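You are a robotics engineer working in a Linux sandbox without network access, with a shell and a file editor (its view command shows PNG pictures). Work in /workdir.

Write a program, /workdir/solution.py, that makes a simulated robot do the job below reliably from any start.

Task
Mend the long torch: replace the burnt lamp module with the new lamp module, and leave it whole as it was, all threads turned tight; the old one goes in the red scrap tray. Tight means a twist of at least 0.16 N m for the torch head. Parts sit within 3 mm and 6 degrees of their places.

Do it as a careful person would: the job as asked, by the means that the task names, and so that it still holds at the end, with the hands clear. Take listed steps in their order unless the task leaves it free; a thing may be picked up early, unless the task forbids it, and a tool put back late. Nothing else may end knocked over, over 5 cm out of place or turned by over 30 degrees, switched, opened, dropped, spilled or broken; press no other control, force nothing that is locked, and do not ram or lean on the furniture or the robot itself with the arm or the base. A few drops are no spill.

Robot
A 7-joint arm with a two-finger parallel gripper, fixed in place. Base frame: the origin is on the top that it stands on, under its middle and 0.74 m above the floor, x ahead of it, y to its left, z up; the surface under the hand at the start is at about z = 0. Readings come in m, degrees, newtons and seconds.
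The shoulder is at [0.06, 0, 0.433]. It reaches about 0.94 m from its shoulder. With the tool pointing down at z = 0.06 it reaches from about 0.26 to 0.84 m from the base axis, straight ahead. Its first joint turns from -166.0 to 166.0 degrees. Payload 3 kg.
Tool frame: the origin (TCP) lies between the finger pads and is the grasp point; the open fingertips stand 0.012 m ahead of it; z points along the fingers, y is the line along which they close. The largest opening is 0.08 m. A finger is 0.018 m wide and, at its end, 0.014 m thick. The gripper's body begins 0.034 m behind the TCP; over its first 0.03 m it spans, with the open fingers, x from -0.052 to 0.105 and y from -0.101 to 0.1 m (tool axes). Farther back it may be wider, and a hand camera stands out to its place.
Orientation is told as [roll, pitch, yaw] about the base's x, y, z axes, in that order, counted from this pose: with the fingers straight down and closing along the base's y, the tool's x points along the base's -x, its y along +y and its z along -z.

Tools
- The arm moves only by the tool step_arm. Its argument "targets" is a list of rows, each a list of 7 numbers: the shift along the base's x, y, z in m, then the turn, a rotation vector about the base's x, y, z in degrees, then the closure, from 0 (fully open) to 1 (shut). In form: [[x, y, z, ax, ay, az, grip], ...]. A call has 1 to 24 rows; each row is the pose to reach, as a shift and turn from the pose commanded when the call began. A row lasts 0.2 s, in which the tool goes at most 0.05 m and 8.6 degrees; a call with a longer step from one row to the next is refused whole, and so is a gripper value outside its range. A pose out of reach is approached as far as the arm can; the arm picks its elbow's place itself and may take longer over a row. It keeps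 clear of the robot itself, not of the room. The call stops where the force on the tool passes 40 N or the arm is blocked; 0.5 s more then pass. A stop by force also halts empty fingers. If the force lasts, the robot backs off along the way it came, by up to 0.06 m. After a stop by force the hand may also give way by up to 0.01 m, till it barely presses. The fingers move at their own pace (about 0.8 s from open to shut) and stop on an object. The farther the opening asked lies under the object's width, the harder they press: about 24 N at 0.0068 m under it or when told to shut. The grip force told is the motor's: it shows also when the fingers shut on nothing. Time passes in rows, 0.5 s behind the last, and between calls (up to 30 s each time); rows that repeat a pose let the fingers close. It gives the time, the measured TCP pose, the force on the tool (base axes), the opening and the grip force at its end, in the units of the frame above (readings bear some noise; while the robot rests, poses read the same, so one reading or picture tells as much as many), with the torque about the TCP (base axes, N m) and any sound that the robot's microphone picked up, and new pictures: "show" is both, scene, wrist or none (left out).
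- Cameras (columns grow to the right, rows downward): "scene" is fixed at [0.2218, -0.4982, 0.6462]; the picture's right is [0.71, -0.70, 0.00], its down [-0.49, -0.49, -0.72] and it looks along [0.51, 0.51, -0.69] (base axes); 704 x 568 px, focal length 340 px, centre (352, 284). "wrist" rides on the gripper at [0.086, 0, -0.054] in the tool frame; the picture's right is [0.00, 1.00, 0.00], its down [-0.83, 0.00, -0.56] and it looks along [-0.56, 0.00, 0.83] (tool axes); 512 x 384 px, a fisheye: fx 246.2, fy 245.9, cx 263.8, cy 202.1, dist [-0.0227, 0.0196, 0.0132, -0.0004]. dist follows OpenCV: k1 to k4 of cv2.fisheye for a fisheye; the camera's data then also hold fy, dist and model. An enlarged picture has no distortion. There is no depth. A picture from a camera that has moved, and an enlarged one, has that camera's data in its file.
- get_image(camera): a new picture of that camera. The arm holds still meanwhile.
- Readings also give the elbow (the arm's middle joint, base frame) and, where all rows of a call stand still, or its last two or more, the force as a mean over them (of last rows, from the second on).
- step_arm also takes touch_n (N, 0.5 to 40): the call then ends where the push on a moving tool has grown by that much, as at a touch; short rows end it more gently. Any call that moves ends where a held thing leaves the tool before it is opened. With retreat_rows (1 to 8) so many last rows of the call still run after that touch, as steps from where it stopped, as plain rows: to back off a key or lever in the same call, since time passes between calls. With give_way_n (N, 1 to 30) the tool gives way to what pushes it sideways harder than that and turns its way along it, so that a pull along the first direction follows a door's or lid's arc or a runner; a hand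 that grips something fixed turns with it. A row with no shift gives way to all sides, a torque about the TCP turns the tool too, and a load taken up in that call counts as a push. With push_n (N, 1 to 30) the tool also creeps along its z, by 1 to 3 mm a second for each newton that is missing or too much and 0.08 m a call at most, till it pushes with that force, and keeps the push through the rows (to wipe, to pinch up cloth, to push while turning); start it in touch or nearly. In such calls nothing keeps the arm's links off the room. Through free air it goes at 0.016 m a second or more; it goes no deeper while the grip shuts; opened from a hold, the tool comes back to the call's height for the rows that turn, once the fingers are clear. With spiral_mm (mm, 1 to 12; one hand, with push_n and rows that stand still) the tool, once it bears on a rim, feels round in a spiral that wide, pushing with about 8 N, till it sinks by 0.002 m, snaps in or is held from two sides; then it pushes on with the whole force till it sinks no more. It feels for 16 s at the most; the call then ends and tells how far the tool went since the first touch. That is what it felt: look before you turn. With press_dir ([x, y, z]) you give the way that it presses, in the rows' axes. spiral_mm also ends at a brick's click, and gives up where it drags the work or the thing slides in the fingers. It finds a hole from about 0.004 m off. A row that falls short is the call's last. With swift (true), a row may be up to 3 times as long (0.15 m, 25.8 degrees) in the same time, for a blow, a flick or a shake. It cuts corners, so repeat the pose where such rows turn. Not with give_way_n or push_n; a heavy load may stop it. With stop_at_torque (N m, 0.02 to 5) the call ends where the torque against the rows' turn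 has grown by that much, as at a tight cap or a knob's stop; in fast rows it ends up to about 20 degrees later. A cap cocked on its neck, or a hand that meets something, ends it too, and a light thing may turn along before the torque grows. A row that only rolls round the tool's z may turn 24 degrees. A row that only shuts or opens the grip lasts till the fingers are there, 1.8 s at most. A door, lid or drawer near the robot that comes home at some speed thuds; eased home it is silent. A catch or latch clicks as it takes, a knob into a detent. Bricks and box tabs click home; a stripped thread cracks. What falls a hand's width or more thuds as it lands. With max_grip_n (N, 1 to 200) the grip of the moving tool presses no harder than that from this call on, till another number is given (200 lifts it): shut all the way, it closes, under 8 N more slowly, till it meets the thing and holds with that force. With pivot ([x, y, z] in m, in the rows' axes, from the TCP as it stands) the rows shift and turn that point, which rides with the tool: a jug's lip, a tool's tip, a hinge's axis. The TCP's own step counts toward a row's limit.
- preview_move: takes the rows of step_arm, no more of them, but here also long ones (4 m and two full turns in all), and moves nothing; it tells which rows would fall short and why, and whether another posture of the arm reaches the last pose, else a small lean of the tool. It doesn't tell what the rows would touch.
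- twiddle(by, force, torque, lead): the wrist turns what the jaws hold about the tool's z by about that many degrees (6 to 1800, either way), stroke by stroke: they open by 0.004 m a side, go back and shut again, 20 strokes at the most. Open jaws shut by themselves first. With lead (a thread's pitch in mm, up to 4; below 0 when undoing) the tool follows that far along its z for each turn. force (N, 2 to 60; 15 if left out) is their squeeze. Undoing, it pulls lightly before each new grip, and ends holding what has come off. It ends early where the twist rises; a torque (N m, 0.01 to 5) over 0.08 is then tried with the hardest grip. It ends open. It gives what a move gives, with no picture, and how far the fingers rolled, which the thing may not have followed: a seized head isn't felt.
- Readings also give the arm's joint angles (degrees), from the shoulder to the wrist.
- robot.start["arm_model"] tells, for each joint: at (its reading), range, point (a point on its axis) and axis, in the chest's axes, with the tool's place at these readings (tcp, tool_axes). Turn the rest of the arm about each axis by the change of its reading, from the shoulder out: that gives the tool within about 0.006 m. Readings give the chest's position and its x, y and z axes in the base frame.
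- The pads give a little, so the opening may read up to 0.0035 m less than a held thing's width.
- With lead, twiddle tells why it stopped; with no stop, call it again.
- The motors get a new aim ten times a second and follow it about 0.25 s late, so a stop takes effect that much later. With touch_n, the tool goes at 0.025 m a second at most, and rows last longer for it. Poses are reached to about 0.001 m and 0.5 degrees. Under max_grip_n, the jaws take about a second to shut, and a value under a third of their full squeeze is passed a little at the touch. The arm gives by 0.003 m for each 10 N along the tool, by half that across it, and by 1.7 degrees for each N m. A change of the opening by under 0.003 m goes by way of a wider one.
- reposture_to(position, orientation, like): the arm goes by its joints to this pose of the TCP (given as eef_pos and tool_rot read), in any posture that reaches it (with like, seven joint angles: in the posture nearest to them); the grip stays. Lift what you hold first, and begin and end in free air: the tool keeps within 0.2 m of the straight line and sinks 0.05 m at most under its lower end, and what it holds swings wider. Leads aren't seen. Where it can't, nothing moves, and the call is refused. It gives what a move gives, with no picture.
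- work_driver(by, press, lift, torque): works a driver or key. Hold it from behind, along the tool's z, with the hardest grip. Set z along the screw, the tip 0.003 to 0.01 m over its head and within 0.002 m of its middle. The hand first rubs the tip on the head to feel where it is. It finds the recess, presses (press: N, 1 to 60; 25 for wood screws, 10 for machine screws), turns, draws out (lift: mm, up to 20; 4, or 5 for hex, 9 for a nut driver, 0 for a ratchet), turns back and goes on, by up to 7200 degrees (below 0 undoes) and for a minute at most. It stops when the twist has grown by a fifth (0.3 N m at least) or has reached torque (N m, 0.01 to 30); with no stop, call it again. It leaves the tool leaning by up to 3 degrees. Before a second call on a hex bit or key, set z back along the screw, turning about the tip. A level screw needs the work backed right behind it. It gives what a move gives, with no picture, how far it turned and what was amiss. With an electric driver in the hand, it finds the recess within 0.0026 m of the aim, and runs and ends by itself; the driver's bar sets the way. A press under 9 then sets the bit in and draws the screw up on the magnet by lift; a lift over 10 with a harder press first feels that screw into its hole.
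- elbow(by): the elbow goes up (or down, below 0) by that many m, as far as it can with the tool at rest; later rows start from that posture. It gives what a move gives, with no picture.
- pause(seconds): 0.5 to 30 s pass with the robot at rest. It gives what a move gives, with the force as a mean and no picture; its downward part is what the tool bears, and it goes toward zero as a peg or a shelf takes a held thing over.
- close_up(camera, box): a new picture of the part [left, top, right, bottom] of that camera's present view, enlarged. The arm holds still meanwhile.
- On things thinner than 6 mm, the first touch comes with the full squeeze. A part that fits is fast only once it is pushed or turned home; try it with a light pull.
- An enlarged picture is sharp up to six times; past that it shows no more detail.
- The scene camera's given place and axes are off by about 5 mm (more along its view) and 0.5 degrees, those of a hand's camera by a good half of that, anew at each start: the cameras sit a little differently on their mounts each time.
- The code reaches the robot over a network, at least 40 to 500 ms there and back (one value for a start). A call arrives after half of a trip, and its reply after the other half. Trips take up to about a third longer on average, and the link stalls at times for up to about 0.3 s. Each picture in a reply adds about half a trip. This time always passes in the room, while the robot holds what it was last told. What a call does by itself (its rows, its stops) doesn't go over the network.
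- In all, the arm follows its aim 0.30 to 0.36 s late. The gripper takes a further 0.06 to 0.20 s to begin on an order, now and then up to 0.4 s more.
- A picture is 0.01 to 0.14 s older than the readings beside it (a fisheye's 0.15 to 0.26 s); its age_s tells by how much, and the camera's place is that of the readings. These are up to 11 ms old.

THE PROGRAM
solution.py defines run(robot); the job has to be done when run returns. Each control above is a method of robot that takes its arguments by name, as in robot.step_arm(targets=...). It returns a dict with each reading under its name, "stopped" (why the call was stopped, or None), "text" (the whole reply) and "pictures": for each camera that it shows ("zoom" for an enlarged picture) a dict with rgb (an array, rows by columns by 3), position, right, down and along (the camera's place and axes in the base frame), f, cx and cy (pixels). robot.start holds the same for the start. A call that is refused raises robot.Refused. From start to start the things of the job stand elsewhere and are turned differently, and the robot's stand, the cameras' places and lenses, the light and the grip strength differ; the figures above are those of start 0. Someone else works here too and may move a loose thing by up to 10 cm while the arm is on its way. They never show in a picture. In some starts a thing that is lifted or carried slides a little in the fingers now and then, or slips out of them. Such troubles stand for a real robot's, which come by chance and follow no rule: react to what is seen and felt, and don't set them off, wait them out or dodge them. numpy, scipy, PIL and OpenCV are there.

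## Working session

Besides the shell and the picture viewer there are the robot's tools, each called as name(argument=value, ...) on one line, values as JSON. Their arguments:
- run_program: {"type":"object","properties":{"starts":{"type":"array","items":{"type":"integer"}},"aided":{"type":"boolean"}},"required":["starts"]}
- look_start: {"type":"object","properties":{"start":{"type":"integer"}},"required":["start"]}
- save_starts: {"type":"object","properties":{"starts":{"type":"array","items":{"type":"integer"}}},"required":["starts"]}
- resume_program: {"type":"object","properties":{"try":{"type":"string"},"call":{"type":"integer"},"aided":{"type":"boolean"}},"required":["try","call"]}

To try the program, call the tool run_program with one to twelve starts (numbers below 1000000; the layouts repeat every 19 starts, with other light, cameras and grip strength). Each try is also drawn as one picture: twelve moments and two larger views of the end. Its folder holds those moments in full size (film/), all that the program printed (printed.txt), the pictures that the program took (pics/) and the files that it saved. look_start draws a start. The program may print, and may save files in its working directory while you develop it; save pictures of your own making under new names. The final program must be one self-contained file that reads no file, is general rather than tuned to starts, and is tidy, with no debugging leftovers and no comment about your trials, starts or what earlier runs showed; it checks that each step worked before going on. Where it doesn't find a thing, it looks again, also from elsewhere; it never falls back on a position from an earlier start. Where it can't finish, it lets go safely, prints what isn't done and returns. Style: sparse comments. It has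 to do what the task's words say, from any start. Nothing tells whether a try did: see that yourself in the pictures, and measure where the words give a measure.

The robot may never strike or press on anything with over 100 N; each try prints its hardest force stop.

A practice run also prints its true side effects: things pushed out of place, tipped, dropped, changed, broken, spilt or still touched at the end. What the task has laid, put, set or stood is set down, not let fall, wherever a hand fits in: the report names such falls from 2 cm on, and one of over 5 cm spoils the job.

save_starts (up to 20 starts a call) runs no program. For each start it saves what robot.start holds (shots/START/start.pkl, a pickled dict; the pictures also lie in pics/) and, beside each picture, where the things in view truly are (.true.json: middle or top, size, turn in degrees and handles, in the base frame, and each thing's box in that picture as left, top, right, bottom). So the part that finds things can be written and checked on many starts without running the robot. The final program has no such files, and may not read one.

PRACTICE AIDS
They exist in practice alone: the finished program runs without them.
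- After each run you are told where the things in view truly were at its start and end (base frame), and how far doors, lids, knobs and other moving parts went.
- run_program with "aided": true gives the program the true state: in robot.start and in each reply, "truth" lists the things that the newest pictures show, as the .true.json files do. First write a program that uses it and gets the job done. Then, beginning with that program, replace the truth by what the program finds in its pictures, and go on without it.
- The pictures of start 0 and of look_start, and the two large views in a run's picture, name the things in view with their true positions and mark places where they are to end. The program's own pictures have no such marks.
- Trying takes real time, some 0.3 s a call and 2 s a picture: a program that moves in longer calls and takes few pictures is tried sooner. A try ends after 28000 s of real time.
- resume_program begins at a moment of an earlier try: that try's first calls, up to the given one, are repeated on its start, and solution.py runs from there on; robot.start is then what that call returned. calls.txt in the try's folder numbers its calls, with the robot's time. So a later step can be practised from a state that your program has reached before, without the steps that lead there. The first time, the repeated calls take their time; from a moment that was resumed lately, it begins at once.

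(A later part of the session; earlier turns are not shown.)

```bash
cd /workdir; sed -n 1,420p dev/d_job.py
```

```text
# ---------------------------------------------------------------- the job

class Dropped(Exception):
    pass


@dataclass
class Approach:
    """A tool pose, and the direction from which it is reached."""
    point: np.ndarray
    yaw: float
    lean: float = 0.0
    slanted: bool = False

    def __post_init__(self):
        self.axes = tool_axes(self.yaw, self.lean)
        self.back = -self.axes[:, 2] if self.slanted else UP


LEANS = (0, 10, -10, 20, -18, 30, -25)
LEAN_LIMITS = (-25, 45)
TURNS = sorted(range(-105, 200, 5), key=lambda turn: abs(turn - 30))


class Job:
    def __init__(self, robot):
        self.robot = robot
        self.arm = Arm(robot)
        self.kinematics = self.arm.kinematics
        self.eyes = Eyes(robot, self.arm)
        self.torch = self.holder_angle = self.leaflet = self.wall = self.tray = self.table = None
        self.places = {}
        self.held = self.grip = self.taken_up = None
        self.way_out = UP
        self.to_do = ["taking the torch apart", "scrapping the burnt lamp module",
                      "putting the torch together with the new lamp module", "tightening the torch head"]

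    # ------------------------------------------------------------ moving about

    def obstacles(self, without=None):
        if self.leaflet is None:
            return [lambda p: p[..., 2] - LEAFLET_HEIGHT - 0.005]
        found = [ROBOT_STAND, leaflet_wedge(*self.leaflet),
                 column(self.torch, 0.015, 0, 0.102), column(self.torch, 0.024, 0.102, NECK.seat),
                 column(self.torch, 0.021, NECK.seat, NECK.seat + NECK.height),
                 block(self.torch, self.holder_angle, 0.058, 0.058, 0.042),
                 block(self.torch, self.holder_angle, *HOLDER_PLATE[:2], 0.01)]
        if self.wall:
            found.append(wall_face(*self.wall))
        if self.tray:
            found.append(tray_walls(*self.tray))
        return found + [cylinder(pose, part.radius, part.height + 0.008)
                        for part, pose in self.places.items() if part is not without]

    def outline(self):
        """Points of the hand and its load, in the tool frame."""
        load = [rims(self.held, self.grip)] if self.held else []
        return np.vstack([HAND_POINTS, finger_points(self.arm.gap), *load])

    def radial(self, point):
        return bearing(point[:2] - self.kinematics.shoulder[:2])

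    def within_reach(self, xy, near, far):
        shoulder = self.kinematics.shoulder[:2]
        return shoulder + unit(xy[:2] - shoulder) * np.clip(np.linalg.norm(xy[:2] - shoulder), near, far)

    def postures(self, xy, leans):
        return [(self.radial(xy) + turn, lean) for lean in leans for turn in TURNS]

    def plan(self, target, postures, fingers, without=None, wanted=0.02, least=0.002):
        """The first posture (yaw, lean) that leaves room, else the roomiest; target gives the TCP's place for each."""
        obstacles = self.obstacles(without)
        steps = np.array([0, 0.015, 0.03, 0.045, 0.06, 0.08, 0.1, 0.14, 0.2])[:, None, None]
        best, best_room = None, least
        for yaw, lean in postures:
            for slanted in (False, True)[:2 if lean else 1]:
                way = Approach(target(yaw, lean), yaw, lean, slanted)
                path = way.point + steps * way.back
                tips = path + fingers @ way.axes.T
                room = clearance(tips, obstacles) + 0.004 if tips[..., 2].min() > 0.001 else 0
                room = wanted if room > 0.012 else room
                if room <= best_room:
                    continue
                hand = path + HAND_POINTS @ way.axes.T
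                room = min(room, hand[..., 2].min() + 0.012, clearance(hand, obstacles))
                from_body = np.linalg.norm((hand - self.kinematics.shoulder)[..., :2], axis=-1).min()
                if room <= best_room or hand[..., 2].min() < 0.005 or from_body < BODY_RADIUS:
                    continue
                joints = self.kinematics.solve(way.point, way.axes)
                if joints is None or self.kinematics.wrist_clearance(joints, obstacles) < 0.01:
                    continue
                if self.kinematics.solve(way.point + 0.14 * way.back, way.axes) is None:
                    continue
                if room >= wanted:
                    return way
                best, best_room = way, room + 0.0005
        return best

    def routes(self, way, distance):
        """Ways from here to a distance short of an approach's pose, the lowest first, each with its clearance."""
        arm, obstacles, outline = self.arm, self.obstacles(), self.outline()
        goal = way.point + distance * way.back
        for height in np.arange(0.07, 0.46, 0.02):
            start = arm.aim + self.way_out * max(0, min(height - arm.aim[2], 0.14 * self.way_out[2])) / self.way_out[2]
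            end = goal + way.back * max(0, min(height - goal[2], (0.14 - distance) * way.back[2])) / way.back[2]
            rise, fall = at(start, max(height, start[2])), at(end, max(height, end[2]))
            first = self.kinematics.solve(rise, arm.aim_axes, arm.joints)
            last = self.kinematics.solve(fall, way.axes)
            if first is not None and last is not None:
                poses = [self.kinematics.forward(q)[:2] for q in np.linspace(first, last, 24)]
                swept = np.array([tcp + outline @ axes.T for tcp, axes in poses])
                yield min(clearance(swept, obstacles), swept[..., 2].min()), (start, rise, fall, end, goal), poses, last

    def travel(self, way, distance=0.0):
        """Goes over everything in the way to the given distance short of an approach's pose."""
        arm = self.arm
        route = next((route for least in (0.018, 0.01, 0.002) for route in self.routes(way, distance)
                      if route[0] > least), None)
        if route is None:
            raise Failure("there is no clear way for the arm")
        _, (start, rise, fall, end, goal), poses, joints = route
        for point in (start, rise):
            if np.linalg.norm(point - arm.aim) > 0.001:
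                self.expect(arm.line(point, settle=0))
        if not arm.repose(fall, way.axes, joints):
            self.expect(not arm.stopped)
            for pose in poses[3::4]:
                self.expect(arm.line(*pose, settle=0))
        self.way_out = way.back
        if np.linalg.norm(end - arm.aim) > 0.001 and way.slanted:
            self.expect(arm.line(end, settle=0))
        self.expect(arm.line(goal, settle=2))

    def expect(self, arrived=True):
        if self.held and (self.arm.gap < 0.01 or "left the tool" in (self.arm.stopped or "")):
            raise Dropped
        if not arrived:
            raise Failure(f"the arm did not get where it should ({self.arm.stopped})")

    def touch(self, position, step=0.002, force=3.0):
        """Creeps toward a position; tells whether something was met."""
        met = not self.arm.line(position, step=step, settle=0, touch_n=force)
        self.expect()
        return met

    # ------------------------------------------------------------ looking about

    def look_round(self, xy, look, height=LOOKOUT, turns=(-60, 45, 150)):
        """Looks from three sides, from above a place or as near to it as is safe."""
        offset = xy[:2] - self.torch
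        xy = self.within_reach(self.torch + unit(offset) * min(np.linalg.norm(offset), 0.18), 0.295, 0.72)
        if wrap(bearing(self.arm.aim_axes[:, 1]) - 90 - self.radial(xy), 45) > 45:
            turns = turns[::-1]
        seen = []
        for turn in turns:
            self.travel(Approach(at(xy, height), self.radial(xy) + turn))
            seen.append(look())
        return seen

    def find_torch(self):
        views = [View(self.robot.start["pictures"]["scene"]), self.eyes.view(self.eyes.lens)]
        sweep = [0.55 * heading(angle)[:2] for angle in (0, 40, -40, 80, -80, 120, -120)]
        for xy in [xy for xy, _ in torch_candidates(views)[:2]] + sweep:
            lookout = self.within_reach(xy - 0.06 * heading(self.radial(xy))[:2], 0.3, 0.47)
            self.travel(Approach(at(lookout, LOOKOUT + 0.02), self.radial(xy)))
            views.append(self.eyes.wide())
            for guess, _ in torch_candidates(views):
                top = at(guess, BEZEL.seat + BEZEL.height / 2)
                bezel, value = fit_nearby(BEZEL, [self.eyes.zoom(top, 0.075)], Pose(top, UP), 0.045)
                if value > GOOD_FIT:
                    return bezel.centre[:2]
        raise Failure("the torch was not found")

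    def sight_bezel(self):
        """A view of the torch head's bezel, and the bezel's place in the camera's frame if it shows there."""
        top = at(self.torch, BEZEL.seat + BEZEL.height / 2)
        view = self.eyes.zoom(top, 0.042)
        bezel, value = fit_bezel(view, top, 0.016)
        return view, (bezel.centre - view.origin) @ view.axes if value > GOOD_FIT else None

    def calibrate(self, sightings, nominal):
        good = [(view, there) for view, there in sightings if there is not None]
        if len(good) < max(3, len(sightings) - 1):
            raise Failure("the torch head was not seen well enough")
        self.eyes.mount, self.torch = calibrate(*zip(*good), nominal, self.torch)

    def survey(self):
        self.torch, nominal = self.find_torch(), self.eyes.mount
        views, sightings = zip(*self.look_round(self.torch, lambda: (self.eyes.wide(), self.sight_bezel())))
        self.calibrate(sightings, nominal)
        for view in views:
            view.place(self.eyes.mount)
        self.holder_angle = find_holder(views, self.torch)
        self.leaflet = find_leaflet(views, self.torch)[0]
        self.wall = find_wall(views, self.torch, self.leaflet[1])
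        self.places = {part: self.seated(part) for part in (OLD_LAMP, REFLECTOR, HEAD)}
        self.calibrate([*sightings, *self.look_round(self.torch, self.sight_bezel, 0.215, (-75, 45, 165))], nominal)
        self.find_tray(views, self.torch)
        self.table = TableMap(views, self.torch, 0.42, self.obstacles())
        if not self.spot(NEW_LAMP, views, self.table):
            self.search(NEW_LAMP, self.torch)

    def lookouts(self, xy):
        ring = [self.torch + 0.2 * heading(self.radial(self.torch) + turn)[:2] for turn in (0, 90, -90, 180)]
        return [xy[:2], self.torch, *ring]

    def find_tray(self, views, near):
        lookouts = self.lookouts(near)
        while not (tray := find_tray(views, near, 0.45)):
            if not lookouts:
                raise Failure("the scrap tray was not found")
            views = self.look_round(lookouts.pop(0), self.eyes.wide)
        self.tray = tray

    def floor(self, part, pose):
        return part.seat if self.on_torch(pose) else TRAY_FLOOR if self.in_tray(pose) else 0.0

    def could_rest(self, part, pose):
        lowest = pose.centre[2] - extent(part, pose.axis[2])
        if self.on_torch(pose):
            return lowest > part.seat - 0.003
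        return -0.008 < lowest < 0.014 and clearance(pose.centre, self.obstacles()) > 0.002

    def make_out(self, part, views, xy, floors):
        """The plain outline of a part that rests near a place, or None."""
        *slanting, lying = (resting_states(part, xy, floors, tilt, 0.012) for tilt in (0, 20, 45, 70, 90))
        fits = [fit_free(part, views, states) for states in slanting + np.array_split(lying, 2)]
        fits = [(pose, value) for pose, value in fits
                if self.could_rest(part, pose) and colour_share(part, views, pose) > 0.3]
        pose, value = max(fits, key=lambda found: found[1], default=(None, 0))
        return pose if value > GOOD_FIT else None

    def inspect(self, part, xy, floors=(0.0, 0.006)):
        """Notes how a part rests near a place; tells whether it is there."""
        point, obstacles = at(xy, floors[0] + part.radius), self.obstacles()
        views = self.look_round(xy, lambda: self.eyes.zoom(point, part.height / 2 + 0.035), LOOKOUT - 0.02)
        views = [view for view in views if view.sees(point, obstacles)]
        pose = self.make_out(part, views, xy, floors) if len(views) > 1 else None
        if pose is None:
            return False
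        if pose.tilt > 45 and part is not OLD_LAMP:
            self.places[part] = pose
            views += self.look_at_end(part, pose)
            pose, _ = fit_free(part, views, np.r_[pose.centre, pose.axis][None])
        both = (settled(part, Pose(pose.centre, sign * pose.axis), self.floor(part, pose)) for sign in (1, -1))
        self.places[part] = max(both, key=lambda either: end_marks(part, views, either))
        return True

    def look_at_end(self, part, pose):
        """A slanting view of one end of a lying part, if there is room for one."""
        postures = [(bearing(pose.axis) + end + aside, -10) for aside in (0, 25, -25) for end in (0, 180)]
        for height in (0.07, 0.12, 0.18):
            way = self.plan(lambda yaw, _: pose.centre + height * (UP - 0.4 * heading(yaw)), postures,
                            finger_points(self.arm.gap), least=0.015)
            if way:
                self.travel(way)
                return [self.eyes.zoom(pose.centre, part.height / 2 + 0.025)]
        return []

    def spot(self, part, views, table):
        """Inspects the likeliest places on the table; tells whether the part was found."""
        return any(self.inspect(part, xy) for xy in guesses(part, views, table, self.tray[0])[:3])

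    def search(self, part, near):
        """Finds a part that is not where it was thought to be."""
        self.places.pop(part, None)
        floors = np.arange(part.seat, self.rim() + 0.005, 0.005)
        torch_open = self.rim() < HEAD.seat + HEAD.height
        for lookout in self.lookouts(near):
            if torch_open and np.linalg.norm(lookout - self.torch) < 0.05 and self.inspect(part, self.torch, floors):
                return
            views = self.look_round(lookout, self.eyes.wide)
            self.find_tray(views, self.tray[0])
            if self.spot(part, views, TableMap(views, lookout, 0.42, self.obstacles())):
                return
        raise Failure(f"the {part.name} was not found")

    def find_again(self, part, pose):
        """Looks closely at where a part should be, and then elsewhere."""
        self.places.pop(part, None)
        if self.on_torch(pose) or not self.inspect(part, pose.centre):
            self.search(part, pose.centre)

    # ------------------------------------------------------------ taking

    def seated(self, part):
        return Pose(at(self.torch, part.seat + part.height / 2), UP)

    def on_torch(self, pose):
        return np.linalg.norm(pose.centre[:2] - self.torch) < 0.03 and pose.centre[2] > 0.1

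    def rim(self):
        """The height of the torch with what is on it."""
        tops = [pose.centre[2] + part.height / 2 + 0.004 for part, pose in self.places.items() if self.on_torch(pose)]
        return max([NECK.seat + NECK.height, *tops])

    @staticmethod
    def grasp_point(part, pose, lean, slant=0.0):
        dip = 0.012 * math.cos(math.radians(lean)) + 0.009 * math.sin(math.radians(abs(lean)))
        if abs(pose.axis[2]) > 0.7:
            upward = pose.axis * np.sign(pose.axis[2])
            return pose.centre + (part.grasp - part.height / 2) * upward + max(0.0, dip - 0.012) * UP
        point = pose.centre + (slant == 0) * (min(part.grasp, part.height - 0.003) - part.height / 2) * pose.axis
        return at(point, max(point[2], pose.centre[2] - extent(part, pose.axis[2]) + dip + 0.003))

    @staticmethod
    def righting_postures(pose, low=LEAN_LIMITS[0], high=LEAN_LIMITS[1]):
        """The postures from which leaning the other way raises a lying part."""
        return [(bearing(pose.axis) + 180, low), (bearing(pose.axis), high)]

    def grasp_choices(self, part, pose):
        """Sets of postures, each with the cosine between jaws and part; those that right it farthest first."""
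        def across(turns):
            return [(bearing(pose.axis) + turn + end, lean) for turn in turns for lean in LEANS for end in (0, 180)]

        if pose.tilt > 170 and part is not OLD_LAMP:
            yield self.postures(pose.centre, LEAN_LIMITS), 0
            yield self.postures(pose.centre, (-18, 38)), 0
        if not 10 < pose.tilt < 170:
            yield self.postures(pose.centre, LEANS), 0
            return
        if pose.tilt > 45 and part is not OLD_LAMP:
            yield self.righting_postures(pose), 0
            yield self.righting_postures(pose, -18, 42), 0
        yield across((0, 12, -12)), 0
        if 60 < pose.tilt < 120:
            yield across((90, 78, 102)), 1
        yield across((24, -24)), 0

    def grasp(self, part, pose, failed=()):
        """An approach and an opening for taking a part; askew, or like one that has failed, as a last resort."""
        def untried(yaw, lean):
            return all(abs(wrap(yaw - way.yaw)) > 14 or abs(lean - way.lean) > 5 for way in failed)

        slack = 0.016 if part.radius < 0.015 else 0.024
        if pose.tilt == 0 and self.on_torch(pose):
            return Approach(self.grasp_point(part, pose, 0), self.radial(pose.centre) + 30), 2 * part.radius + slack
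        square, askew = list(self.grasp_choices(part, pose)), [(self.postures(pose.centre, LEANS), 0.7)]
        for least, slack, choices in ((0.006, slack, square), (0.001, 0.011, square), (0.001, 0.005, askew)):
            for postures, slant in choices:
                width = 2 * extent(part, slant) + 0.004 * slant
                way = self.plan(lambda _, lean: self.grasp_point(part, pose, lean, slant),
                                [posture for posture in postures if untried(*posture)], finger_points(width, slack),
                                without=part, least=least)
                if way:
                    return way, min(width + slack, MAX_GAP)
        if failed:
            return self.grasp(part, pose)
        raise Failure(f"the hand does not fit round the {part.name}")

    def close_on(self, part, pose):
        """Shuts the jaws; tells whether the part is between them. One that is askew counts as held by its ends."""
        arm = self.arm
        arm.shut(40)
        axis, width = pose.axis @ arm.axes, 2 * part.radius
        narrowest = width if abs(axis[1]) < 0.45 else min(width, part.height)
        if not narrowest - 0.005 < arm.gap < max(width, 2 * extent(part, axis[1])) + 0.0015:
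            return False
        axis = unit(axis * ([1, 0, 1] if abs(axis[1]) < 0.45 and arm.gap < width + 0.0015 else [0, 1, 0]))
        self.held, self.grip = part, Pose((pose.centre - arm.position) @ arm.axes * [1, 0, 1], axis)
        self.taken_up = UP @ arm.axes
        self.places.pop(part, None)
        return True

    def reach(self, way):
        """Feels its way to an approach's pose; tells whether the hand got near enough to grasp."""
        arm = self.arm
        if not self.touch(way.point + 0.003 * way.back, 0.004):
            return arm.exactly(way.point, way.axes)
        return np.linalg.norm(arm.position - way.point) < 0.005 and arm.line(arm.aim + 0.001 * way.back)

    def take(self, part):
        arm, failed, confirmed = self.arm, [], False
        for _ in range(10):
            pose = self.places[part]
            if part is HEAD and self.on_torch(pose) and pose.centre[2] < self.seated(HEAD).centre[2] + 0.007:
                return self.unscrew()
            way, gap = self.grasp(part, pose, failed)
            self.travel(way, 0.06)
            arm.open(gap)
            seen = self.eyes.locate(part, pose) or (pose if confirmed else None)
            if seen is None:
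                self.find_again(part, pose)
                confirmed = self.places[part].near(pose)
                continue
            self.places[part], confirmed = seen, False
            if not seen.near(pose):
                continue
            way.point = way.point + (seen.centre - pose.centre) * [1, 1, 0]
            if self.reach(way):
                if self.close_on(part, seen):
                    self.expect(arm.line(way.point + 0.012 * UP, step=0.004, settle=0))
                    self.expect(arm.line(arm.aim + 0.028 * way.back, step=0.01, settle=0))
                    return
                arm.open(gap)
            failed.append(way)
            self.expect(arm.line(way.point + 0.06 * way.back))
        raise Failure(f"the {part.name} could not be grasped")

    # ------------------------------------------------------------ putting

    def upright_lean(self):
        """The lean at which the held part stands upright or, if held by its ends, lies as it did."""
        x, _, z = self.grip.axis if abs(self.grip.axis[1]) < 0.5 else self.taken_up
        return math.degrees(math.atan2(x, -z))

    def resting(self, xy, floor):
        """For plan: the TCP's place with the held part down on a floor."""
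        def target(yaw, lean):
            axes = tool_axes(yaw, lean)
            return at(xy, floor + extent(self.held, (axes @ self.grip.axis)[2])) - axes @ self.grip.centre
        return target

    def let_go(self, slack):
        arm = self.arm
        pose = Pose(arm.position + arm.axes @ self.grip.centre, arm.axes @ self.grip.axis)
        arm.open(max(arm.gap, 2 * extent(self.held, self.grip.axis[1])) + slack)
        self.held = None
```

```bash
cd /workdir; sed -n 420,700p dev/d_job.py
```

```text
        self.held = None
        return pose

    def set_down(self, way, xy, floor):
        """Sets the held part down and sees how it has come to rest; tells whether the floor was as expected."""
        arm, part = self.arm, self.held
        self.grip = self.eyes.in_hand(part, self.grip)
        point = self.resting(xy, floor)(way.yaw, way.lean)
        met = self.touch(point + 0.008 * way.back, 0.005) or self.touch(at(arm.aim, point[2] - 0.012))
        if not met or arm.position[2] > point[2] + 0.008:
            self.expect(arm.line(point + 0.07 * way.back))
            return False
        pose = self.let_go(0.014)
        self.expect(arm.line(arm.aim + 0.06 * way.back, step=0.012, settle=2))
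        seen = self.eyes.locate(part, Pose(at(pose.centre, floor + part.height / 2), UP), 0.016)
        if seen and pose.tilt < 45:
            self.places[part] = seen
        else:
            self.find_again(part, pose)
        return True

    def free_spots(self):
        spots = np.vstack([at(self.torch, 0) + circle(radius, 0.01, 36) for radius in np.arange(0.11, 0.27, 0.025)])
        reach = np.linalg.norm(spots[:, :2] - self.kinematics.shoulder[:2], axis=1)
        room = np.min([distance(spots) for distance in self.obstacles()], 0)
        usable = (reach > 0.3) & (reach < 0.72) & (room > 0.05)
        spots, room = spots[usable, :2], room[usable]
        cost = np.linalg.norm(spots - self.torch, axis=1) + 2 * np.maximum(0, 0.08 - room)
        for xy in [self.tray[0]] + [pose.centre[:2] for pose in self.places.values() if not self.on_torch(pose)]:
            cost += 3 * np.maximum(0, 0.15 - np.linalg.norm(spots - xy, axis=1))
        return (xy for xy in spots[np.argsort(cost)] if self.table.bare(xy, 0.045))

    def leads_on(self, xy, yaw, lean):
        """Whether the held part, set down like this, stands or lies so that it can be righted next."""
        part, axis = self.held, tool_axes(yaw, lean) @ self.grip.axis
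        if abs(axis[2]) > 0.8:
            return True
        pose = Pose(at(xy, part.radius), unit(axis * [1, 1, 0]))
        return bool(self.plan(lambda _, lean: self.grasp_point(part, pose, lean), self.righting_postures(pose),
                              finger_points(2 * part.radius, 0.024), least=0.015))

    def park(self):
        """Stands the held part on bare table; tells whether it is upright there."""
        part, taken = self.held, []
        self.expect(self.arm.stay(2))
        self.grip = self.eyes.in_hand(part, self.grip)
        for lean in np.clip(self.upright_lean(), *LEAN_LIMITS) * np.array([1, 0.85, 0.5]):
            for xy in self.free_spots():
                if len(taken) > 4 or any(np.linalg.norm(xy - other) < 0.07 for other in taken):
                    continue
                postures = (posture for posture in self.postures(xy, [lean])[::2] if self.leads_on(xy, *posture))
                way = self.plan(self.resting(xy, 0), postures, finger_points(self.arm.gap, 0.024), least=0.016)
                if way:
                    self.travel(way, 0.07)
                    tray_there = share([self.eyes.wide()], "red", circle(0.04, 0.01), at(xy, 0)[None])[0] > 0.2
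                    if not tray_there and self.set_down(way, xy, 0):
                        return self.places[part].tilt == 0
                    taken.append(xy)
        raise Failure(f"there is no free place for the {part.name}")

    def in_tray(self, pose):
        along, across, z = local(pose.centre, *self.tray)
        return abs(along) < TRAY_SIZE[0] / 2 - 0.008 and abs(across) < TRAY_SIZE[1] / 2 - 0.008 and z < 0.025

    def scrap(self):
        """Sets the held part into the tray; tells whether it is there."""
        part = self.held
        for _ in range(5):
            xy = self.tray[0]
            leans = sorted(LEANS, key=lambda lean: abs(wrap(4 * (lean - self.upright_lean()))))
            way = self.plan(self.resting(xy, TRAY_FLOOR), self.postures(xy, leans), finger_points(self.arm.gap, 0.014))
            if way is None:
                raise Failure("the hand does not fit into the scrap tray")
            self.travel(way, 0.09)
            self.find_tray([self.eyes.wide()], xy)
            if np.linalg.norm(self.tray[0] - xy) < 0.01:
                if np.linalg.norm(self.arm.aim - way.point) > 0.1:
                    self.travel(way, 0.09)
                if self.set_down(way, xy, TRAY_FLOOR):
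                    return self.in_tray(self.places[part])
        raise Failure(f"the {part.name} could not be set into the scrap tray")

    def over_seat(self, xy):
        yaw, lean = self.radial(self.torch) + 45, self.upright_lean()
        return Approach(self.resting(xy, self.held.seat)(yaw, lean), yaw, lean)

    def put_on_torch(self, below):
        """Sets the held part onto the one below it in the torch; tells whether it sits there."""
        arm, part = self.arm, self.held
        if abs(self.grip.axis[1]) > 0.5 or not -32 < self.upright_lean() < 40:
            self.park()
            return False
        depth = self.rim() - part.seat
        allowed = 0.007 if part is HEAD else 0.002
        for _ in range(3):
            self.travel(self.over_seat(self.torch), depth + 0.05)
            base = self.eyes.locate(below, self.seated(below), 0.005)
            if base is None and below is not NECK:
                self.park()
                self.search(below, self.torch)
                if not self.sits(below):
                    self.carry(below, self.put_on_torch, BELOW[below])
                return False
            if base and below is NECK:
                self.torch = base.centre[:2]
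            self.grip = self.eyes.in_hand(part, self.grip)
            way = self.over_seat(base.centre if part is REFLECTOR else self.torch)
            self.expect(arm.exactly(way.point + (depth + 0.003) * UP, way.axes))
            before = self.grip
            self.grip = self.eyes.in_hand(part, before)
            if np.linalg.norm(self.grip.centre - before.centre) > 0.001:
                continue
            self.touch(at(arm.aim, way.point[2] - 0.004))
            if arm.position[2] - way.point[2] > allowed:
                arm.stay(3, push_n=8, spiral_mm=4, press_dir=[0, 0, -1])
                self.expect()
            if arm.position[2] - way.point[2] < allowed:
                self.expect(arm.line(at(way.point, arm.position[2] + 0.0005), step=0.002))
                if part is HEAD:
                    return self.screw_on()
                self.let_go(0.018)
                self.expect(arm.line(arm.aim + 0.06 * UP, step=0.012, settle=2))
                seen = self.eyes.locate(part, self.seated(part), 0.005)
                if seen is None:
                    self.search(part, self.torch)
                else:
                    self.places[part] = seen
                return self.sits(part)
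            self.expect(arm.line(arm.aim + 0.03 * UP, step=0.01))
        self.park()
        return False

    def sits(self, part):
        pose = self.places[part]
        return pose.tilt == 0 and np.linalg.norm(pose.centre - self.seated(part).centre) < 0.0028

    def carry(self, part, deliver, *details):
        """Takes a part and delivers it, fetching it again if it slips or does not end as it should."""
        for _ in range(10):
            try:
                self.take(part)
                if deliver(*details):
                    return
            except Dropped:
                print(f"The {part.name} has slipped out of the fingers; looking for it.")
                self.held = None
                near = self.arm.position
                self.arm.line(self.arm.aim + 0.05 * self.way_out)
                self.arm.open(MAX_GAP)
                self.search(part, near)
                if part is OLD_LAMP and self.in_tray(self.places[part]):
                    return
        raise Failure(f"the {part.name} could not be brought to its place")

    # ------------------------------------------------------------ the thread

    def over_head(self, turn):
        return Approach(at(self.torch, HEAD.seat + HEAD.grasp), self.radial(self.torch) + turn)

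    def regrip_head(self, turn, height):
        arm, way = self.arm, self.over_head(turn)
        self.held = None
        arm.open(0.07)
        yaw = wrap(bearing(arm.aim_axes[:, 1]) - 90, self.radial(self.torch) + 45)
        if arm.aim_axes[2, 2] > -0.998:
            self.expect(arm.line(way.point + height * UP, tool_axes(yaw), settle=0))
        if abs(way.yaw - yaw) > 6:
            self.expect(arm.roll(way.yaw - yaw, pace=23))
        self.expect(arm.line(way.point + height * UP, way.axes, settle=0))
        if not self.close_on(HEAD, Pose(self.seated(HEAD).centre + height * UP, UP)):
            raise Failure("the torch head is not between the fingers")

    def unscrew(self):
        """Ends with the head lifted off; a head that is free weighs much less than the torch."""
        arm, way = self.arm, self.over_head(60)
        turned = (self.places[HEAD].centre[2] - self.seated(HEAD).centre[2]) / THREAD_PITCH * 360
        self.travel(way, 0.05)
        arm.open(MAX_GAP)
        self.expect(arm.line(way.point, step=0.015, settle=0))
        while turned < 2.5 * THREAD_TURN:
            stroke = 232 if turned < THREAD_TURN else 150
            self.regrip_head(-95, min(turned, THREAD_TURN) / 360 * THREAD_PITCH)
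            self.expect(arm.roll(stroke, pace=13))
            turned += stroke
            if turned < THREAD_TURN:
                continue
            home = arm.aim
            arm.line(home + 0.009 * UP, step=0.003)
            if arm.load() < 2.5 and arm.gap > HEAD.radius:
                self.expect(arm.line(home + 0.06 * UP, step=0.01, settle=0))
                return
            if arm.gap < HEAD.radius:
                raise Dropped
            self.touch(home, force=6)
        raise Failure("the torch head does not come off")

    def tighten(self):
        """Inches the head on; tells whether it has become tight."""
        for _ in range(16):
            twist = self.arm.twist()
            if twist > TIGHT_TORQUE:
                return True
            self.arm.roll(-2 if twist > 0.15 else -3 if twist > 0.08 else -5)
        return False

    def screw_on(self):
        """Turns the head home; tells whether it is tight and at its height."""
        arm, turned = self.arm, 0.0
        self.to_do = self.to_do[-1:]
        self.regrip_head(155, THREAD_TURN / 360 * THREAD_PITCH)
        while turned < 2 * THREAD_TURN:
            before, far = arm.axes, turned + 232 < THREAD_TURN - 100
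            if turned < 300:
                arm.line(arm.aim - 0.001 * UP, settle=0)
            loose = arm.roll(-232 if far else -190, pace=13 if far else 6, stop_at_torque=0.12)
            turned += wrap(bearing(before[:, 1]) - bearing(arm.axes[:, 1]), 150)
            if not loose and self.tighten():
                self.let_go(0.03)
                self.expect(arm.line(arm.aim + 0.068 * UP, step=0.015, settle=2))
                view, there = self.sight_bezel()
                excess = 0.0 if there is None else (view.origin + view.axes @ there)[2] - BEZEL.seat - BEZEL.height / 2
                self.places[HEAD] = Pose(self.seated(HEAD).centre + max(0.0, excess) * UP, UP)
                return excess < 0.0018
            self.regrip_head(155, max(0, THREAD_TURN - turned) / 360 * THREAD_PITCH)
        raise Failure("the torch head does not get tight")

    # ------------------------------------------------------------ all of it

    def mend(self):
        self.survey()
        self.carry(HEAD, self.park)
        self.carry(REFLECTOR, self.park)
        self.to_do.pop(0)
        self.carry(OLD_LAMP, self.scrap)
        self.to_do.pop(0)
        for part, below in BELOW.items():
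            self.carry(part, self.put_on_torch, below)

    def withdraw(self):
        """Sets down whatever is held and takes the hand clear."""
        arm = self.arm
        if self.held and not (self.held is HEAD and np.linalg.norm(arm.position - self.over_head(0).point) < 0.008):
            try:
                self.park()
            except (Failure, Dropped):
                arm.line(at(arm.aim, 0.015), step=0.005, settle=0, touch_n=3)
        if arm.closure == 1:
            arm.open(arm.gap + 0.016)
        arm.line(arm.aim + 0.06 * self.way_out)
        arm.line(at(arm.aim, max(arm.aim[2], LOOKOUT)))


def run(robot):
    job = Job(robot)
    try:
        job.mend()
        print("The torch is mended.")
    except (Failure, robot.Refused) as failure:
        print(f"Stopped, because {failure}. Not done: {'; '.join(job.to_do)}.")
    job.withdraw()
```

```bash
cd /workdir; cat dev/b_view.py; cat dev/b2_find.py
```

```text
# ---------------------------------------------------------------- pictures

class View:
    """A picture with its camera; the hand camera is placed by the tool's pose and its mount."""

    def __init__(self, picture, tool=None, mount=None):
        self.picture, self.tool, self.maps = picture, tool, {}
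        self.rgb = picture["rgb"].astype(np.float32)
        if tool is None:
            self.origin = np.array(picture["position"])
            self.axes = np.array([picture[key] for key in ("right", "down", "along")]).T
        else:
            self.place(mount)

    def place(self, mount):
        position, axes = self.tool
        self.origin = position + axes @ mount[:3]
        self.axes = axes @ Rotation.from_rotvec(mount[3:]).as_matrix()

    def project(self, points):
        x, y, z = np.moveaxis(((points - self.origin) @ self.axes).astype(np.float32), -1, 0)
        camera = self.picture
        if "dist" in camera:
            off_axis = np.hypot(x, y) + 1e-9
            angle = np.minimum(np.arctan2(off_axis, z), 1.5)
            scale = angle * np.polyval([*camera["dist"][::-1], 1], angle ** 2) / off_axis
        else:
            scale = 1 / np.maximum(z, 1e-3)
        return np.stack([camera["cx"] + camera["f"] * scale * x,
                         camera["cy"] + camera.get("fy", camera["f"]) * scale * y], -1).astype(np.float32)

    def sample(self, image, pixels, beyond=0.0):
        """An image's values at rows of pixels."""
        return cv2.remap(image, pixels, None, cv2.INTER_LINEAR, borderValue=(beyond,) * 4)

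    def edges(self, spread):
        """Sharp edges, as vectors at twice their angle, nearly free of the light's strength."""
        if spread not in self.maps:
            image = blur(np.log(self.rgb + 14), 1.0)
            dx, dy = cv2.Sobel(image, -1, 1, 0, scale=1 / 8), cv2.Sobel(image, -1, 0, 1, scale=1 / 8)
            strength = np.sqrt((dx * dx + dy * dy).sum(2)) + 1e-6
            field = np.stack([(dy * dy - dx * dx).sum(2), -2 * (dx * dy).sum(2)], -1) / strength[..., None] ** 2
            field *= np.tanh(0.6 * strength / (blur(strength, 4) + 0.02))[..., None]
            self.maps[spread] = blur(field, spread) * math.hypot(1, spread / 1.6)
        return self.maps[spread]

    def follows(self, points, tangents, spread):
        """How well the picture's edges run along curves: up to 1 at each point."""
        pixels = self.project(points)
        x, y = np.moveaxis(unit(self.project(points + 0.0005 * tangents) - pixels), -1, 0)
        field = self.sample(self.edges(spread), pixels)
        return field[..., 0] * (x * x - y * y) + field[..., 1] * 2 * x * y

    @cached_property
    def colours(self):
        """Maps of warmth and, from 0 to 1, of a few kinds of colour, judged against the table's wood."""
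        red, green, blue = np.moveaxis(np.log(blur(self.rgb, 0.7) + 6), -1, 0)
        warmth = red - blue
        wooden = (red - green > 0.08) & (red - green < 0.4) & (warmth > 0.28) & (warmth < 0.9) & (green > 3.5)
        wood_warmth, wood_light = (np.median(warmth[wooden]), np.median(green[wooden])) if wooden.any() else (0.45, 4.6)
        dim, grey = ramp(wood_light - green, 0.45, 0.8), ramp(wood_warmth - warmth, 0.06, 0.18)
        maps = {"warmth": warmth,
                "olive": ramp(2 * green - red - blue, 0.22, 0.45),
                "dim": dim,
                "dark": dim * ramp(-warmth, -0.8, -0.6),
                "red": ramp(red - green - np.maximum(green - blue, 0.1), 0.15, 0.4),
                "grey": grey,
                "pale": grey * ramp(green - wood_light, -0.8, -0.5)}
        for image in maps.values():
            image[self.hidden()] = np.nan
        return maps

    def colour(self, name, points):
        """A kind of colour at rows of points; not a number where they are not in the picture."""
        return self.sample(self.colours[name], self.project(points), np.nan)

    def sees(self, point, obstacles=()):
        ray = point + np.arange(0.03, 0.3, 0.01)[:, None] * unit(self.origin - point)
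        return np.isfinite(self.colour("red", point[None, None])).all() and all(d(ray).min() > 0 for d in obstacles)

    def hidden(self):
        """The pixels that show the hand, or nothing."""
        camera, mask = self.picture, np.zeros(self.rgb.shape[:2], bool)
        if "dist" in camera:
            rows, columns = np.indices(mask.shape)
            mask |= np.hypot(columns - camera["cx"], rows - camera["cy"]) > 1.04 * camera["f"]
        if self.tool is not None:
            position, axes = self.tool
            mask[max(0, int(self.project(position + axes @ [0.009, 0, 0.014])[1])):] = True
        return mask

    def pixels_per_metre(self, point):
        return self.picture["f"] / np.linalg.norm(point - self.origin)

    def spread(self, tolerance, point):
        return max(0.7, round(tolerance * self.pixels_per_metre(point) * 2) / 2)


def blur(image, sigma):
    return cv2.GaussianBlur(image, (0, 0), sigma)


def grid(*ranges):
    return np.stack(np.meshgrid(*ranges, indexing="ij"), -1).reshape(-1, len(ranges))


def scores(score, candidates):
    return np.concatenate([score(candidates[i:i + 2000]) for i in range(0, len(candidates), 2000)])


def climb(score, start, steps, halvings=4):
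    """Walks uphill from a start; gives the place reached and its score."""
    moves = grid(*[(0, -1, 1)] * len(steps))
    moves = moves[abs(moves).sum(1) <= (3 if len(steps) <= 3 else 2)] * steps
    for _ in range(60):
        values = score(start + moves)
        start = start + moves[values.argmax()]
        if values.argmax() == 0:
            moves, halvings = moves / 2, halvings - 1
            if halvings < 0:
                break
    return start, float(values.max())


def contour(part, centres, axes, eye, count):
    """Points, tangents and weights of the lines that an eye sees on a part, for many poses at once."""
    sight = eye - centres
    above = (sight * axes).sum(-1, keepdims=True)
    toward = sight - above * axes
    distance = np.linalg.norm(toward, axis=-1, keepdims=True)
    toward, axes = unit(toward)[:, None], axes[:, None]
    aside, shares = np.cross(axes, toward), (np.arange(count) + 0.5) / count * 2 - 1
    limb = np.arccos(np.minimum(part.radius / distance, 1))
    points, tangents, weights = [], [], []

    def add(radius, height, angle, weight, straight=False):
        cos, sin = np.cos(angle)[..., None], np.sin(angle)[..., None]
        points.append(centres[:, None] + radius * (cos * toward + sin * aside) + height * axes)
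        tangents.append(np.broadcast_to(axes if straight else cos * aside - sin * toward, points[-1].shape))
        weights.append(np.broadcast_to(weight, points[-1].shape[:2]))

    for radius, height in [*((part.radius, height) for height in part.rims), *part.rings]:
        height -= part.height / 2
        faces_eye = (abs(height) > part.height / 2 - 0.002) & (above * np.sign(height) > abs(height) + 0.05 * distance)
        arc = np.where(faces_eye, np.pi, limb)
        add(radius, height, arc * shares, arc * radius * (faces_eye | (radius > 0.98 * part.radius)))
    for side in (-1, 1):
        add(part.radius, shares[::2, None] * part.height / 2, side * limb,
            part.height * distance / np.hypot(distance, above), straight=True)
    return np.hstack(points), np.hstack(tangents), np.hstack(weights)


def likeness(part, views, centres, axes, tolerance):
    """How well a part's lines lie on edges, within about a tolerance in metres."""
    total = 0
    for view in views:
        spread = view.spread(tolerance, centres.mean(0))
        points, tangents, weights = contour(part, centres, axes, view.origin, 24 if spread > 2 else 60)
        total += (view.follows(points, tangents, spread) * weights).sum(1) / weights.sum(1)
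    return total / len(views)


# ---------------------------------------------------------------- finding things

def ramp(values, low, high):
    return np.clip((values - low) / (high - low), 0, 1).astype(np.float32)


def circle(radius, z, count=12):
    return np.array([radius * heading(angle) + z * UP for angle in np.arange(count) * 360 / count])


def rectangle(length, width, z):
    """Points on a level rectangle's sides, and the sides' directions there."""
    long = grid(np.linspace(-0.45, 0.45, 9) * length, (-width / 2, width / 2), [z])
    short = grid((-length / 2, length / 2), np.linspace(-0.4, 0.4, 6) * width, [z])
    return np.vstack([long, short]), np.repeat(np.eye(3)[:2], (len(long), len(short)), 0)


def placed(points, places):
    """Points of a pattern at many places, each given as x, y and a turn."""
    angle = np.radians(places[:, 2:])
    x, y, z = points.T
    return np.stack([places[:, :1] + x * np.cos(angle) - y * np.sin(angle),
                     places[:, 1:2] + x * np.sin(angle) + y * np.cos(angle), z + 0 * angle], -1)


def share(views, colour, points, places):
    """How much of a pattern has a colour, at many places, as far as it is in sight."""
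    points = placed(points, places)
    values = np.hstack([view.colour(colour, points) for view in views])
    return (np.nansum(values, 1) + 0.1) / (np.isfinite(values).sum(1) + 1)


def outlined(views, curve, places, tolerance):
    """How well a curve lies on edges, at many places."""
    points = placed(curve[0], places)
    tangents, middle = placed(curve[1], places * [0, 0, 1]), points.mean((0, 1))
    return np.mean([view.follows(points, tangents, view.spread(tolerance, middle)) for view in views], (0, 2))


def peaks(candidates, values, apart, count):
    found, values = [], values.copy()
    while len(found) < count and values.max() > 0:
        found.append((candidates[values.argmax()], float(values.max())))
        values[np.linalg.norm(candidates[:, :2] - found[-1][0][:2], axis=1) < apart] = 0
    return found


def around(xy, reach, step, *more):
    offsets = np.arange(-(reach // step), reach // step + 1) * step
    return grid(xy[0] + offsets, xy[1] + offsets, *more)


def on_table(places):
    """Which places lie in the part of the table that the arm can work on."""
    xy = places[:, :2]
    return (np.linalg.norm(xy, axis=1) < 0.88) & (ROBOT_STAND(np.c_[xy, np.zeros(len(xy))]) > 0.01)


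def torch_candidates(views):
    """Places with an olive column over a dark foot, the likeliest first."""
    shaft = grid([0], [0], np.linspace(0.055, 0.15, 8))
    foot, ground = circle(0.026, 0.015, 8), circle(0.085, 0, 8)

    def score(places):
        return sum(share([view], "olive", shaft, places) ** 0.5 * share([view], "dark", foot, places)
                   * (1 - share([view], "dark", ground, places)) for view in views)

    places = around((0, 0), 0.88, 0.007, [0])
    places = places[on_table(places)]
    return [(place[:2], value) for place, value in peaks(places, scores(score, places), 0.05, 4)]


def find_holder(views, torch):
    """The direction of the holder's long side."""
    places = grid(torch[:1], torch[1:], np.arange(0, 180, 2))
    return places[outlined(views, rectangle(*HOLDER_PLATE), places, 0.005).argmax(), 2]


def find_leaflet(views, torch):
    """The middle of the leaflet's lower edge and that edge's direction, with a score."""
    def face(across, rise):
        return grid(across, rise) @ [[1, 0, 0], [0, LEAFLET_RUN, LEAFLET_HEIGHT]]

    def contrast(places, margin):
        half, rises = LEAFLET_WIDTH / 2, np.linspace(0.05, 0.5, 6)
        across, lowest = np.linspace(margin - half, half - margin, 14), margin / LEAFLET_HEIGHT
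        borders = [(face(across, [lowest]), grid(across, [-margin], [0]), 2)]
        borders += [(face([side * (half - margin)], rises), face([side * (half + margin)], rises), 0.5)
                    for side in (-1, 1)]
        return sum(weight * (share(views, "pale", inside, places) - share(views, "pale", beyond, places))
                   for inside, beyond, weight in borders) / 3

    places = np.vstack([np.c_[placed(grid(np.arange(-0.24, 0.25, 0.03), np.arange(0.06, 0.3, 0.012), [0]),
                                     np.array([[*torch, turn]]))[0, :, :2], np.full(17 * 20, turn)]
                        for turn in range(0, 360, 5)])
    place = places[scores(lambda p: contrast(p, 0.018), places).argmax()]
    for margin in (0.012, 0.005):
        place, value = climb(lambda p: contrast(p, margin), place, [margin, margin, 200 * margin], 2)
    return (place[:2], place[2]), value


def find_wall(views, torch, angle):
    """A point and the direction of the foot of the wall behind the leaflet, or None."""
    across = np.r_[np.linspace(-0.55, -0.25, 10), np.linspace(0.25, 0.55, 10)]
    places = np.array([[*(torch + back * heading(turn + 90)[:2]), turn]
                       for back in np.arange(0.32, 0.55, 0.005) for turn in angle + np.arange(-12, 13)])
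    values = sum(np.sign(margin) * share(views, "grey", grid(across, [margin], [0]), places)
                 for margin in (-0.02, -0.008, 0.008, 0.02)) / 2
    place = places[values.argmax()]
    return (place[:2], place[2]) if values.max() > 0.15 else None


def find_tray(views, near, reach):
    """The tray's middle and direction, or None; most of its floor has to be seen red."""
    length, width, height = TRAY_SIZE
    floor = grid(np.linspace(-0.4, 0.4, 6) * length, np.linspace(-0.4, 0.4, 5) * width, [height / 2])

    def filled(places):
        return np.nan_to_num([view.colour("red", placed(floor, places)) for view in views]).max(0).mean(1)

    def contrast(places, margin):
        inside, beyond = (np.vstack([rectangle(length + grown, width + grown, z)[0] for z in (0.002, height)])
                          for grown in (-2 * margin, 2 * margin))
        return share(views, "red", inside, places) - share(views, "red", beyond, places)

    places = around(near, reach, 0.012, [0])
    best, best_value = None, 0.25
    for place, _ in peaks(places, scores(filled, places) * on_table(places), 0.08, 3):
        turned = around(place, 0.043, 0.006, np.arange(0, 180, 10))
        edges = outlined(views, rectangle(*TRAY_SIZE), turned, 0.004)
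        place = turned[(contrast(turned, 0.007) + filled(turned) + edges).argmax()]
        for margin in (0.006, 0.003):
            place, value = climb(lambda p: contrast(p, margin), place, [margin, margin, 800 * margin], 2)
        if value > best_value and filled(place[None])[0] > 0.6:
            best, best_value = (place[:2], place[2]), value
    return best


def fit(part, views, states, moves, tolerance):
    """The best of some states (middle and axis), refined by the allowed moves; with its score."""
    def score(states):
        return likeness(part, views, states[:, :3], unit(states[:, 3:]), tolerance)

    state = states[scores(score, states).argmax()]
    while True:
        tolerance /= 2.5
        steps = np.full(len(moves), 2 * tolerance)
        amounts, value = climb(lambda a: score(state + a @ moves), np.zeros(len(moves)), steps, 2)
        state = state + amounts @ moves
        if tolerance < 0.0002:
            return Pose(state[:3], unit(state[3:])), value


def shifts(*directions):
    return np.c_[directions, np.zeros((len(directions), 3))]


def fit_nearby(part, views, pose, reach):
    """A part's pose, if it has only been shifted and turned on its floor."""
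    moves = np.vstack([np.eye(6)[:2], np.r_[np.zeros(3), 50 * np.cross(UP, pose.axis)]])
    states = around(pose.centre, reach, 0.002, pose.centre[2:], *pose.axis[:, None])
    return fit(part, views, states, moves[:2 if abs(pose.axis[2]) == 1 else 3], 0.001)


def resting_states(part, xy, floors, tilt, reach):
    """The states of a plain cylinder that rests near a place at a tilt."""
    cos, sin = heading(tilt)[:2]
    turn = 180 if tilt == 90 else 360
    angles = np.linspace(0, turn, max(1, round(turn / 15 * sin)), endpoint=False)
    return np.vstack([around(xy, reach, 0.2 * part.radius, np.array(floors) + extent(part, cos),
                             *(sin * heading(angle) + cos * UP)[:, None]) for angle in angles])


def best_state(part, views, states):
    values = scores(lambda s: likeness(part.plain, views, s[:, :3], s[:, 3:], 0.1 * part.radius), states)
    return states[values.argmax()], values.max()


def fit_free(part, views, states):
    """The pose of a part's plain outline, which does not tell its top from its foot."""
    state, _ = best_state(part, views, states)
    aside = unit(np.cross(state[3:], [0.3, 0.9, 0.1]))
    swings = np.c_[np.zeros((2, 3)), np.array([aside, np.cross(state[3:], aside)]) / part.radius]
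    return fit(part.plain, views, state[None], np.vstack([np.eye(6)[:3], swings]), 0.1 * part.radius)


def end_marks(part, views, pose):
    """How clearly a part's end faces look as they would in a pose: by their rings, and by the new lamp's yellow."""
    side = unit(np.cross(pose.axis, [0.3, 0.9, 0.1]))
    ring = circle(1, 0, 48)[None, :, :2] @ [side, np.cross(pose.axis, side)]
    total, weights = 0.0, 0.01
    for view in views:
        end = np.sign((view.origin - pose.centre) @ pose.axis)
        middle = pose.centre + end * part.height / 2 * pose.axis
        weight = max(0.0, end * unit(view.origin - middle) @ pose.axis) ** 2
        marks = [view.follows(pose.centre + (height - part.height / 2) * pose.axis + radius * ring,
                              np.cross(pose.axis, ring), view.spread(0.0003, middle)).mean() - 0.25
                 for radius, height in part.rings if radius < part.radius and end * (height - part.height / 2) > 0]
        if part is NEW_LAMP:
            lamp, surround = (np.median(view.colour("warmth", points))
                              for points in (middle + 0.002 * (ring + end * pose.axis), middle + 0.008 * ring))
            marks.append(np.nan_to_num(end * (np.clip(lamp - surround, 0, 0.8) - 0.4)))
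        total, weights = total + weight * sum(marks), weights + weight * max(1, len(marks))
    return total / weights


def colour_share(part, views, pose):
    """How much of a part's side has its colour; all of it, if there is no telling."""
    values = [np.nan]
    for view in views:
        sight = unit(view.origin - pose.centre)
        if part.colour and abs(sight @ pose.axis) < 0.99:
            aside = unit(np.cross(pose.axis, sight))
            sides = unit(np.cross(aside, pose.axis) + np.linspace(-1, 1, 5)[:, None, None] * aside)
            lines = pose.centre + part.radius * sides + np.linspace(-0.3, 0.3, 7)[:, None] * part.height * pose.axis
            values.extend(view.colour(part.colour, lines).ravel())
    return float(np.nanmean(values)) if np.isfinite(values).any() else 1.0


def settled(part, pose, floor):
    """A pose without the small errors of a part that rests squarely on its floor."""
    if abs(pose.axis[2]) > 0.99:
        axis = np.sign(pose.axis[2]) * UP
    elif abs(pose.axis[2]) < 0.1:
        axis = unit(pose.axis * [1, 1, 0])
    else:
        return pose
    error = pose.centre[2] - extent(part, axis[2]) - floor
    return Pose(pose.centre - (error if error < 0.003 else 0) * UP, axis)


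def fit_bezel(view, centre, reach):
    sight = unit(centre - view.origin)
    aside = unit(np.cross(sight, UP))
    states = around(centre, reach, 0.002, centre[2] + np.array([-0.004, 0, 0.004]), [0], [0], [1])
    return fit(BEZEL, [view], states, shifts(aside, np.cross(aside, sight), 3 * sight), 0.001)


def fit_held(part, view, pose):
    """A held part can only slide between the pads and swing about the line that joins them."""
    x, y, z = view.tool[1].T
    sight = unit(pose.centre - view.origin - (pose.centre - view.origin) @ y * y)
    swing = np.cross(y, pose.axis)
    moves = np.vstack([shifts(np.cross(y, sight), 2 * sight), np.r_[np.zeros(3), 50 * swing]])
    tries = grid(np.arange(-0.009, 0.0091, 0.0015), np.arange(-0.006, 0.0181, 0.0015), np.arange(-0.6, 0.61, 0.1))
    states = np.r_[pose.centre, pose.axis] + tries @ np.vstack([shifts(x, z), np.r_[np.zeros(3), swing]])
    slid = fit(part, [view], states[abs(tries[:, 2]) < 0.01], moves[:2], 0.0008)
    swung = fit(part, [view], states, moves, 0.0008)
    return swung if swung[1] > slid[1] + 0.04 else slid


def calibrate(views, sightings, mount, torch):
    """The hand camera's true mount and the torch's place, from the bezel's places in the camera's frame."""
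    def errors(x):
        found = [(x[:6] - mount) / ([0.003] * 3 + [0.005] * 3)]
        for view, there in zip(views, sightings):
            view.place(x[:6])
            error = (at(x[6:], BEZEL.seat + BEZEL.height / 2) - view.origin) @ view.axes - there
            found.append((error - 0.7 * (error @ unit(there)) * unit(there)) / 0.0002)
        return np.concatenate(found)

    result = least_squares(errors, np.r_[mount, torch], x_scale=0.001, loss="soft_l1", f_scale=2)
    return result.x[:6], result.x[6:]


class TableMap:
    """Where the table shows something other than bare wood."""
    STEP = 0.003

    def __init__(self, views, middle, reach, obstacles):
        self.places, self.obstacles = around(middle, reach, self.STEP, [0.008]), obstacles
        side = round(len(self.places) ** 0.5)
        points = self.places.reshape(side, side, 3)
        self.layers = np.array([self.oddness(view, points, obstacles) for view in views])

    @staticmethod
    def oddness(view, points, obstacles):
        coarse = points[::3, ::3]
        sight = (view.origin - coarse) / (view.origin[2] - coarse[..., 2:])
        rays = coarse + np.arange(0, min(0.26, view.origin[2]), 0.02)[:, None, None, None] * sight
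        room = np.min([distance(rays).min(0) for distance in obstacles], 0).astype(np.float32)
        room = np.pad(cv2.resize(room, None, fx=3, fy=3), (0, 1), "edge")[1:len(points) + 1, 1:len(points) + 1]
        foreign = view.colour("red", points) + view.colour("pale", points)
        seen = np.isfinite(foreign) & (room > 0.008)
        smooth = blur(view.rgb, 0.4 * TableMap.STEP * view.pixels_per_metre(points.mean((0, 1))))
        image = 60 * np.log(view.sample(smooth, view.project(points)) / 6 + 1)
        weights = seen[..., None] * np.ones(3, np.float32)
        filled = np.where(weights, image, blur(image * weights, 12) / (blur(weights, 12) + 1e-6))
        red, green, blue = np.moveaxis(image - cv2.medianBlur(filled.astype(np.uint8), 31) - 0.5, -1, 0) / 60
        odd = np.sqrt(green ** 2 + 9 * (red - green) ** 2 + 9 * (green - blue) ** 2)
        return np.where(seen, np.maximum(odd, 0.5 * foreign), np.nan)

    def bare(self, xy, radius):
        near = np.linalg.norm(self.places[:, :2] - xy, axis=1) < radius
        odd = np.fmin.reduce(self.layers).ravel()[near]
        return np.isfinite(odd).mean() > 0.5 and (odd > 0.4).sum() * self.STEP ** 2 < 0.016 ** 2

    def things(self, radius):
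        """The places that look most like a thing of this size."""
        seen = np.isfinite(self.layers)
        spread = 0.6 * radius / self.STEP
        odd = np.array([blur(np.nan_to_num(np.minimum(layer, 0.8)), spread) for layer in self.layers])
        standing_out = odd - 0.7 * np.array([blur(layer, 3 * spread) for layer in odd])
        values = ((standing_out * seen).sum(0) / (seen.sum(0) + 0.5)).ravel() * on_table(self.places)
        return [place[:2] for place, _ in peaks(self.places, values, 2.5 * radius, 10)]


def guesses(part, views, table, tray):
    """The places on the table or in the tray at which a part may be, the likeliest first."""
    found, things = [], table.things(part.radius)
    for xy, reach in [(tray, 0.05 - part.radius), *((xy, 0.6 * part.radius + 0.005) for xy in things)]:
        seeing = [view for view in views if view.sees(at(xy, 0.015), table.obstacles)]
        if seeing:
            states = np.vstack([resting_states(part, xy, [0.002], tilt, reach) for tilt in (0, 90)])
            found.append(best_state(part, seeing, states))
    return [state[:2] for state, _ in sorted(found, key=lambda guess: -guess[1])]


class Eyes:
    """The hand camera."""

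    def __init__(self, robot, arm):
        self.robot, self.arm = robot, arm
        self.lens = robot.start["pictures"]["wrist"]
        given = View(self.lens)
        self.mount = np.r_[(given.origin - arm.position) @ arm.axes,
                           Rotation.from_matrix(arm.axes.T @ given.axes).as_rotvec()]

    def view(self, picture):
        return View(picture, (self.arm.position, self.arm.axes), self.mount)

    def wide(self):
        return self.view(self.robot.get_image(camera="wrist")["pictures"]["wrist"])

    def zoom(self, point, reach):
        whole = self.view(self.lens)
        half = max(43, reach * whole.pixels_per_metre(point))
        middle, limit = whole.project(point), np.array(whole.rgb.shape[1::-1]) - 1
        low, high = np.clip(middle - half, 0, limit).astype(int), np.clip(middle + half, 0, limit).astype(int)
        if (high - low).min() < half:
            return self.wide()
        return self.view(self.robot.close_up(camera="wrist", box=[*low.tolist(), *high.tolist()])["pictures"]["zoom"])

    def locate(self, part, pose, reach=0.012):
        """A part's exact pose, if it is still about where it was."""
        views = [self.zoom(pose.centre, max(part.radius, part.height / 2) + reach + 0.01)]
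        seen, value = fit_nearby(part, views, pose, reach)
        if value < GOOD_FIT or (part is not OLD_LAMP and colour_share(part, views, seen) < 0.3):
            return None
        flipped = Pose(seen.centre, -seen.axis)
        if part in BELOW and end_marks(part, views, flipped) > end_marks(part, views, seen) + 0.25:
            return flipped
        return seen

    def in_hand(self, part, grip):
        """A held part's pose in the tool frame, given the one it last had."""
        position, axes = self.arm.position, self.arm.axes
        if abs(grip.axis[1]) > 0.5:
            return grip
        pose = Pose(position + axes @ grip.centre, axes @ grip.axis)
        seen, value = fit_held(part, self.zoom(pose.centre + 0.004 * axes[:, 2], part.radius + 0.024), pose)
        return Pose((seen.centre - position) @ axes, seen.axis @ axes) if value > GOOD_FIT else grip
```

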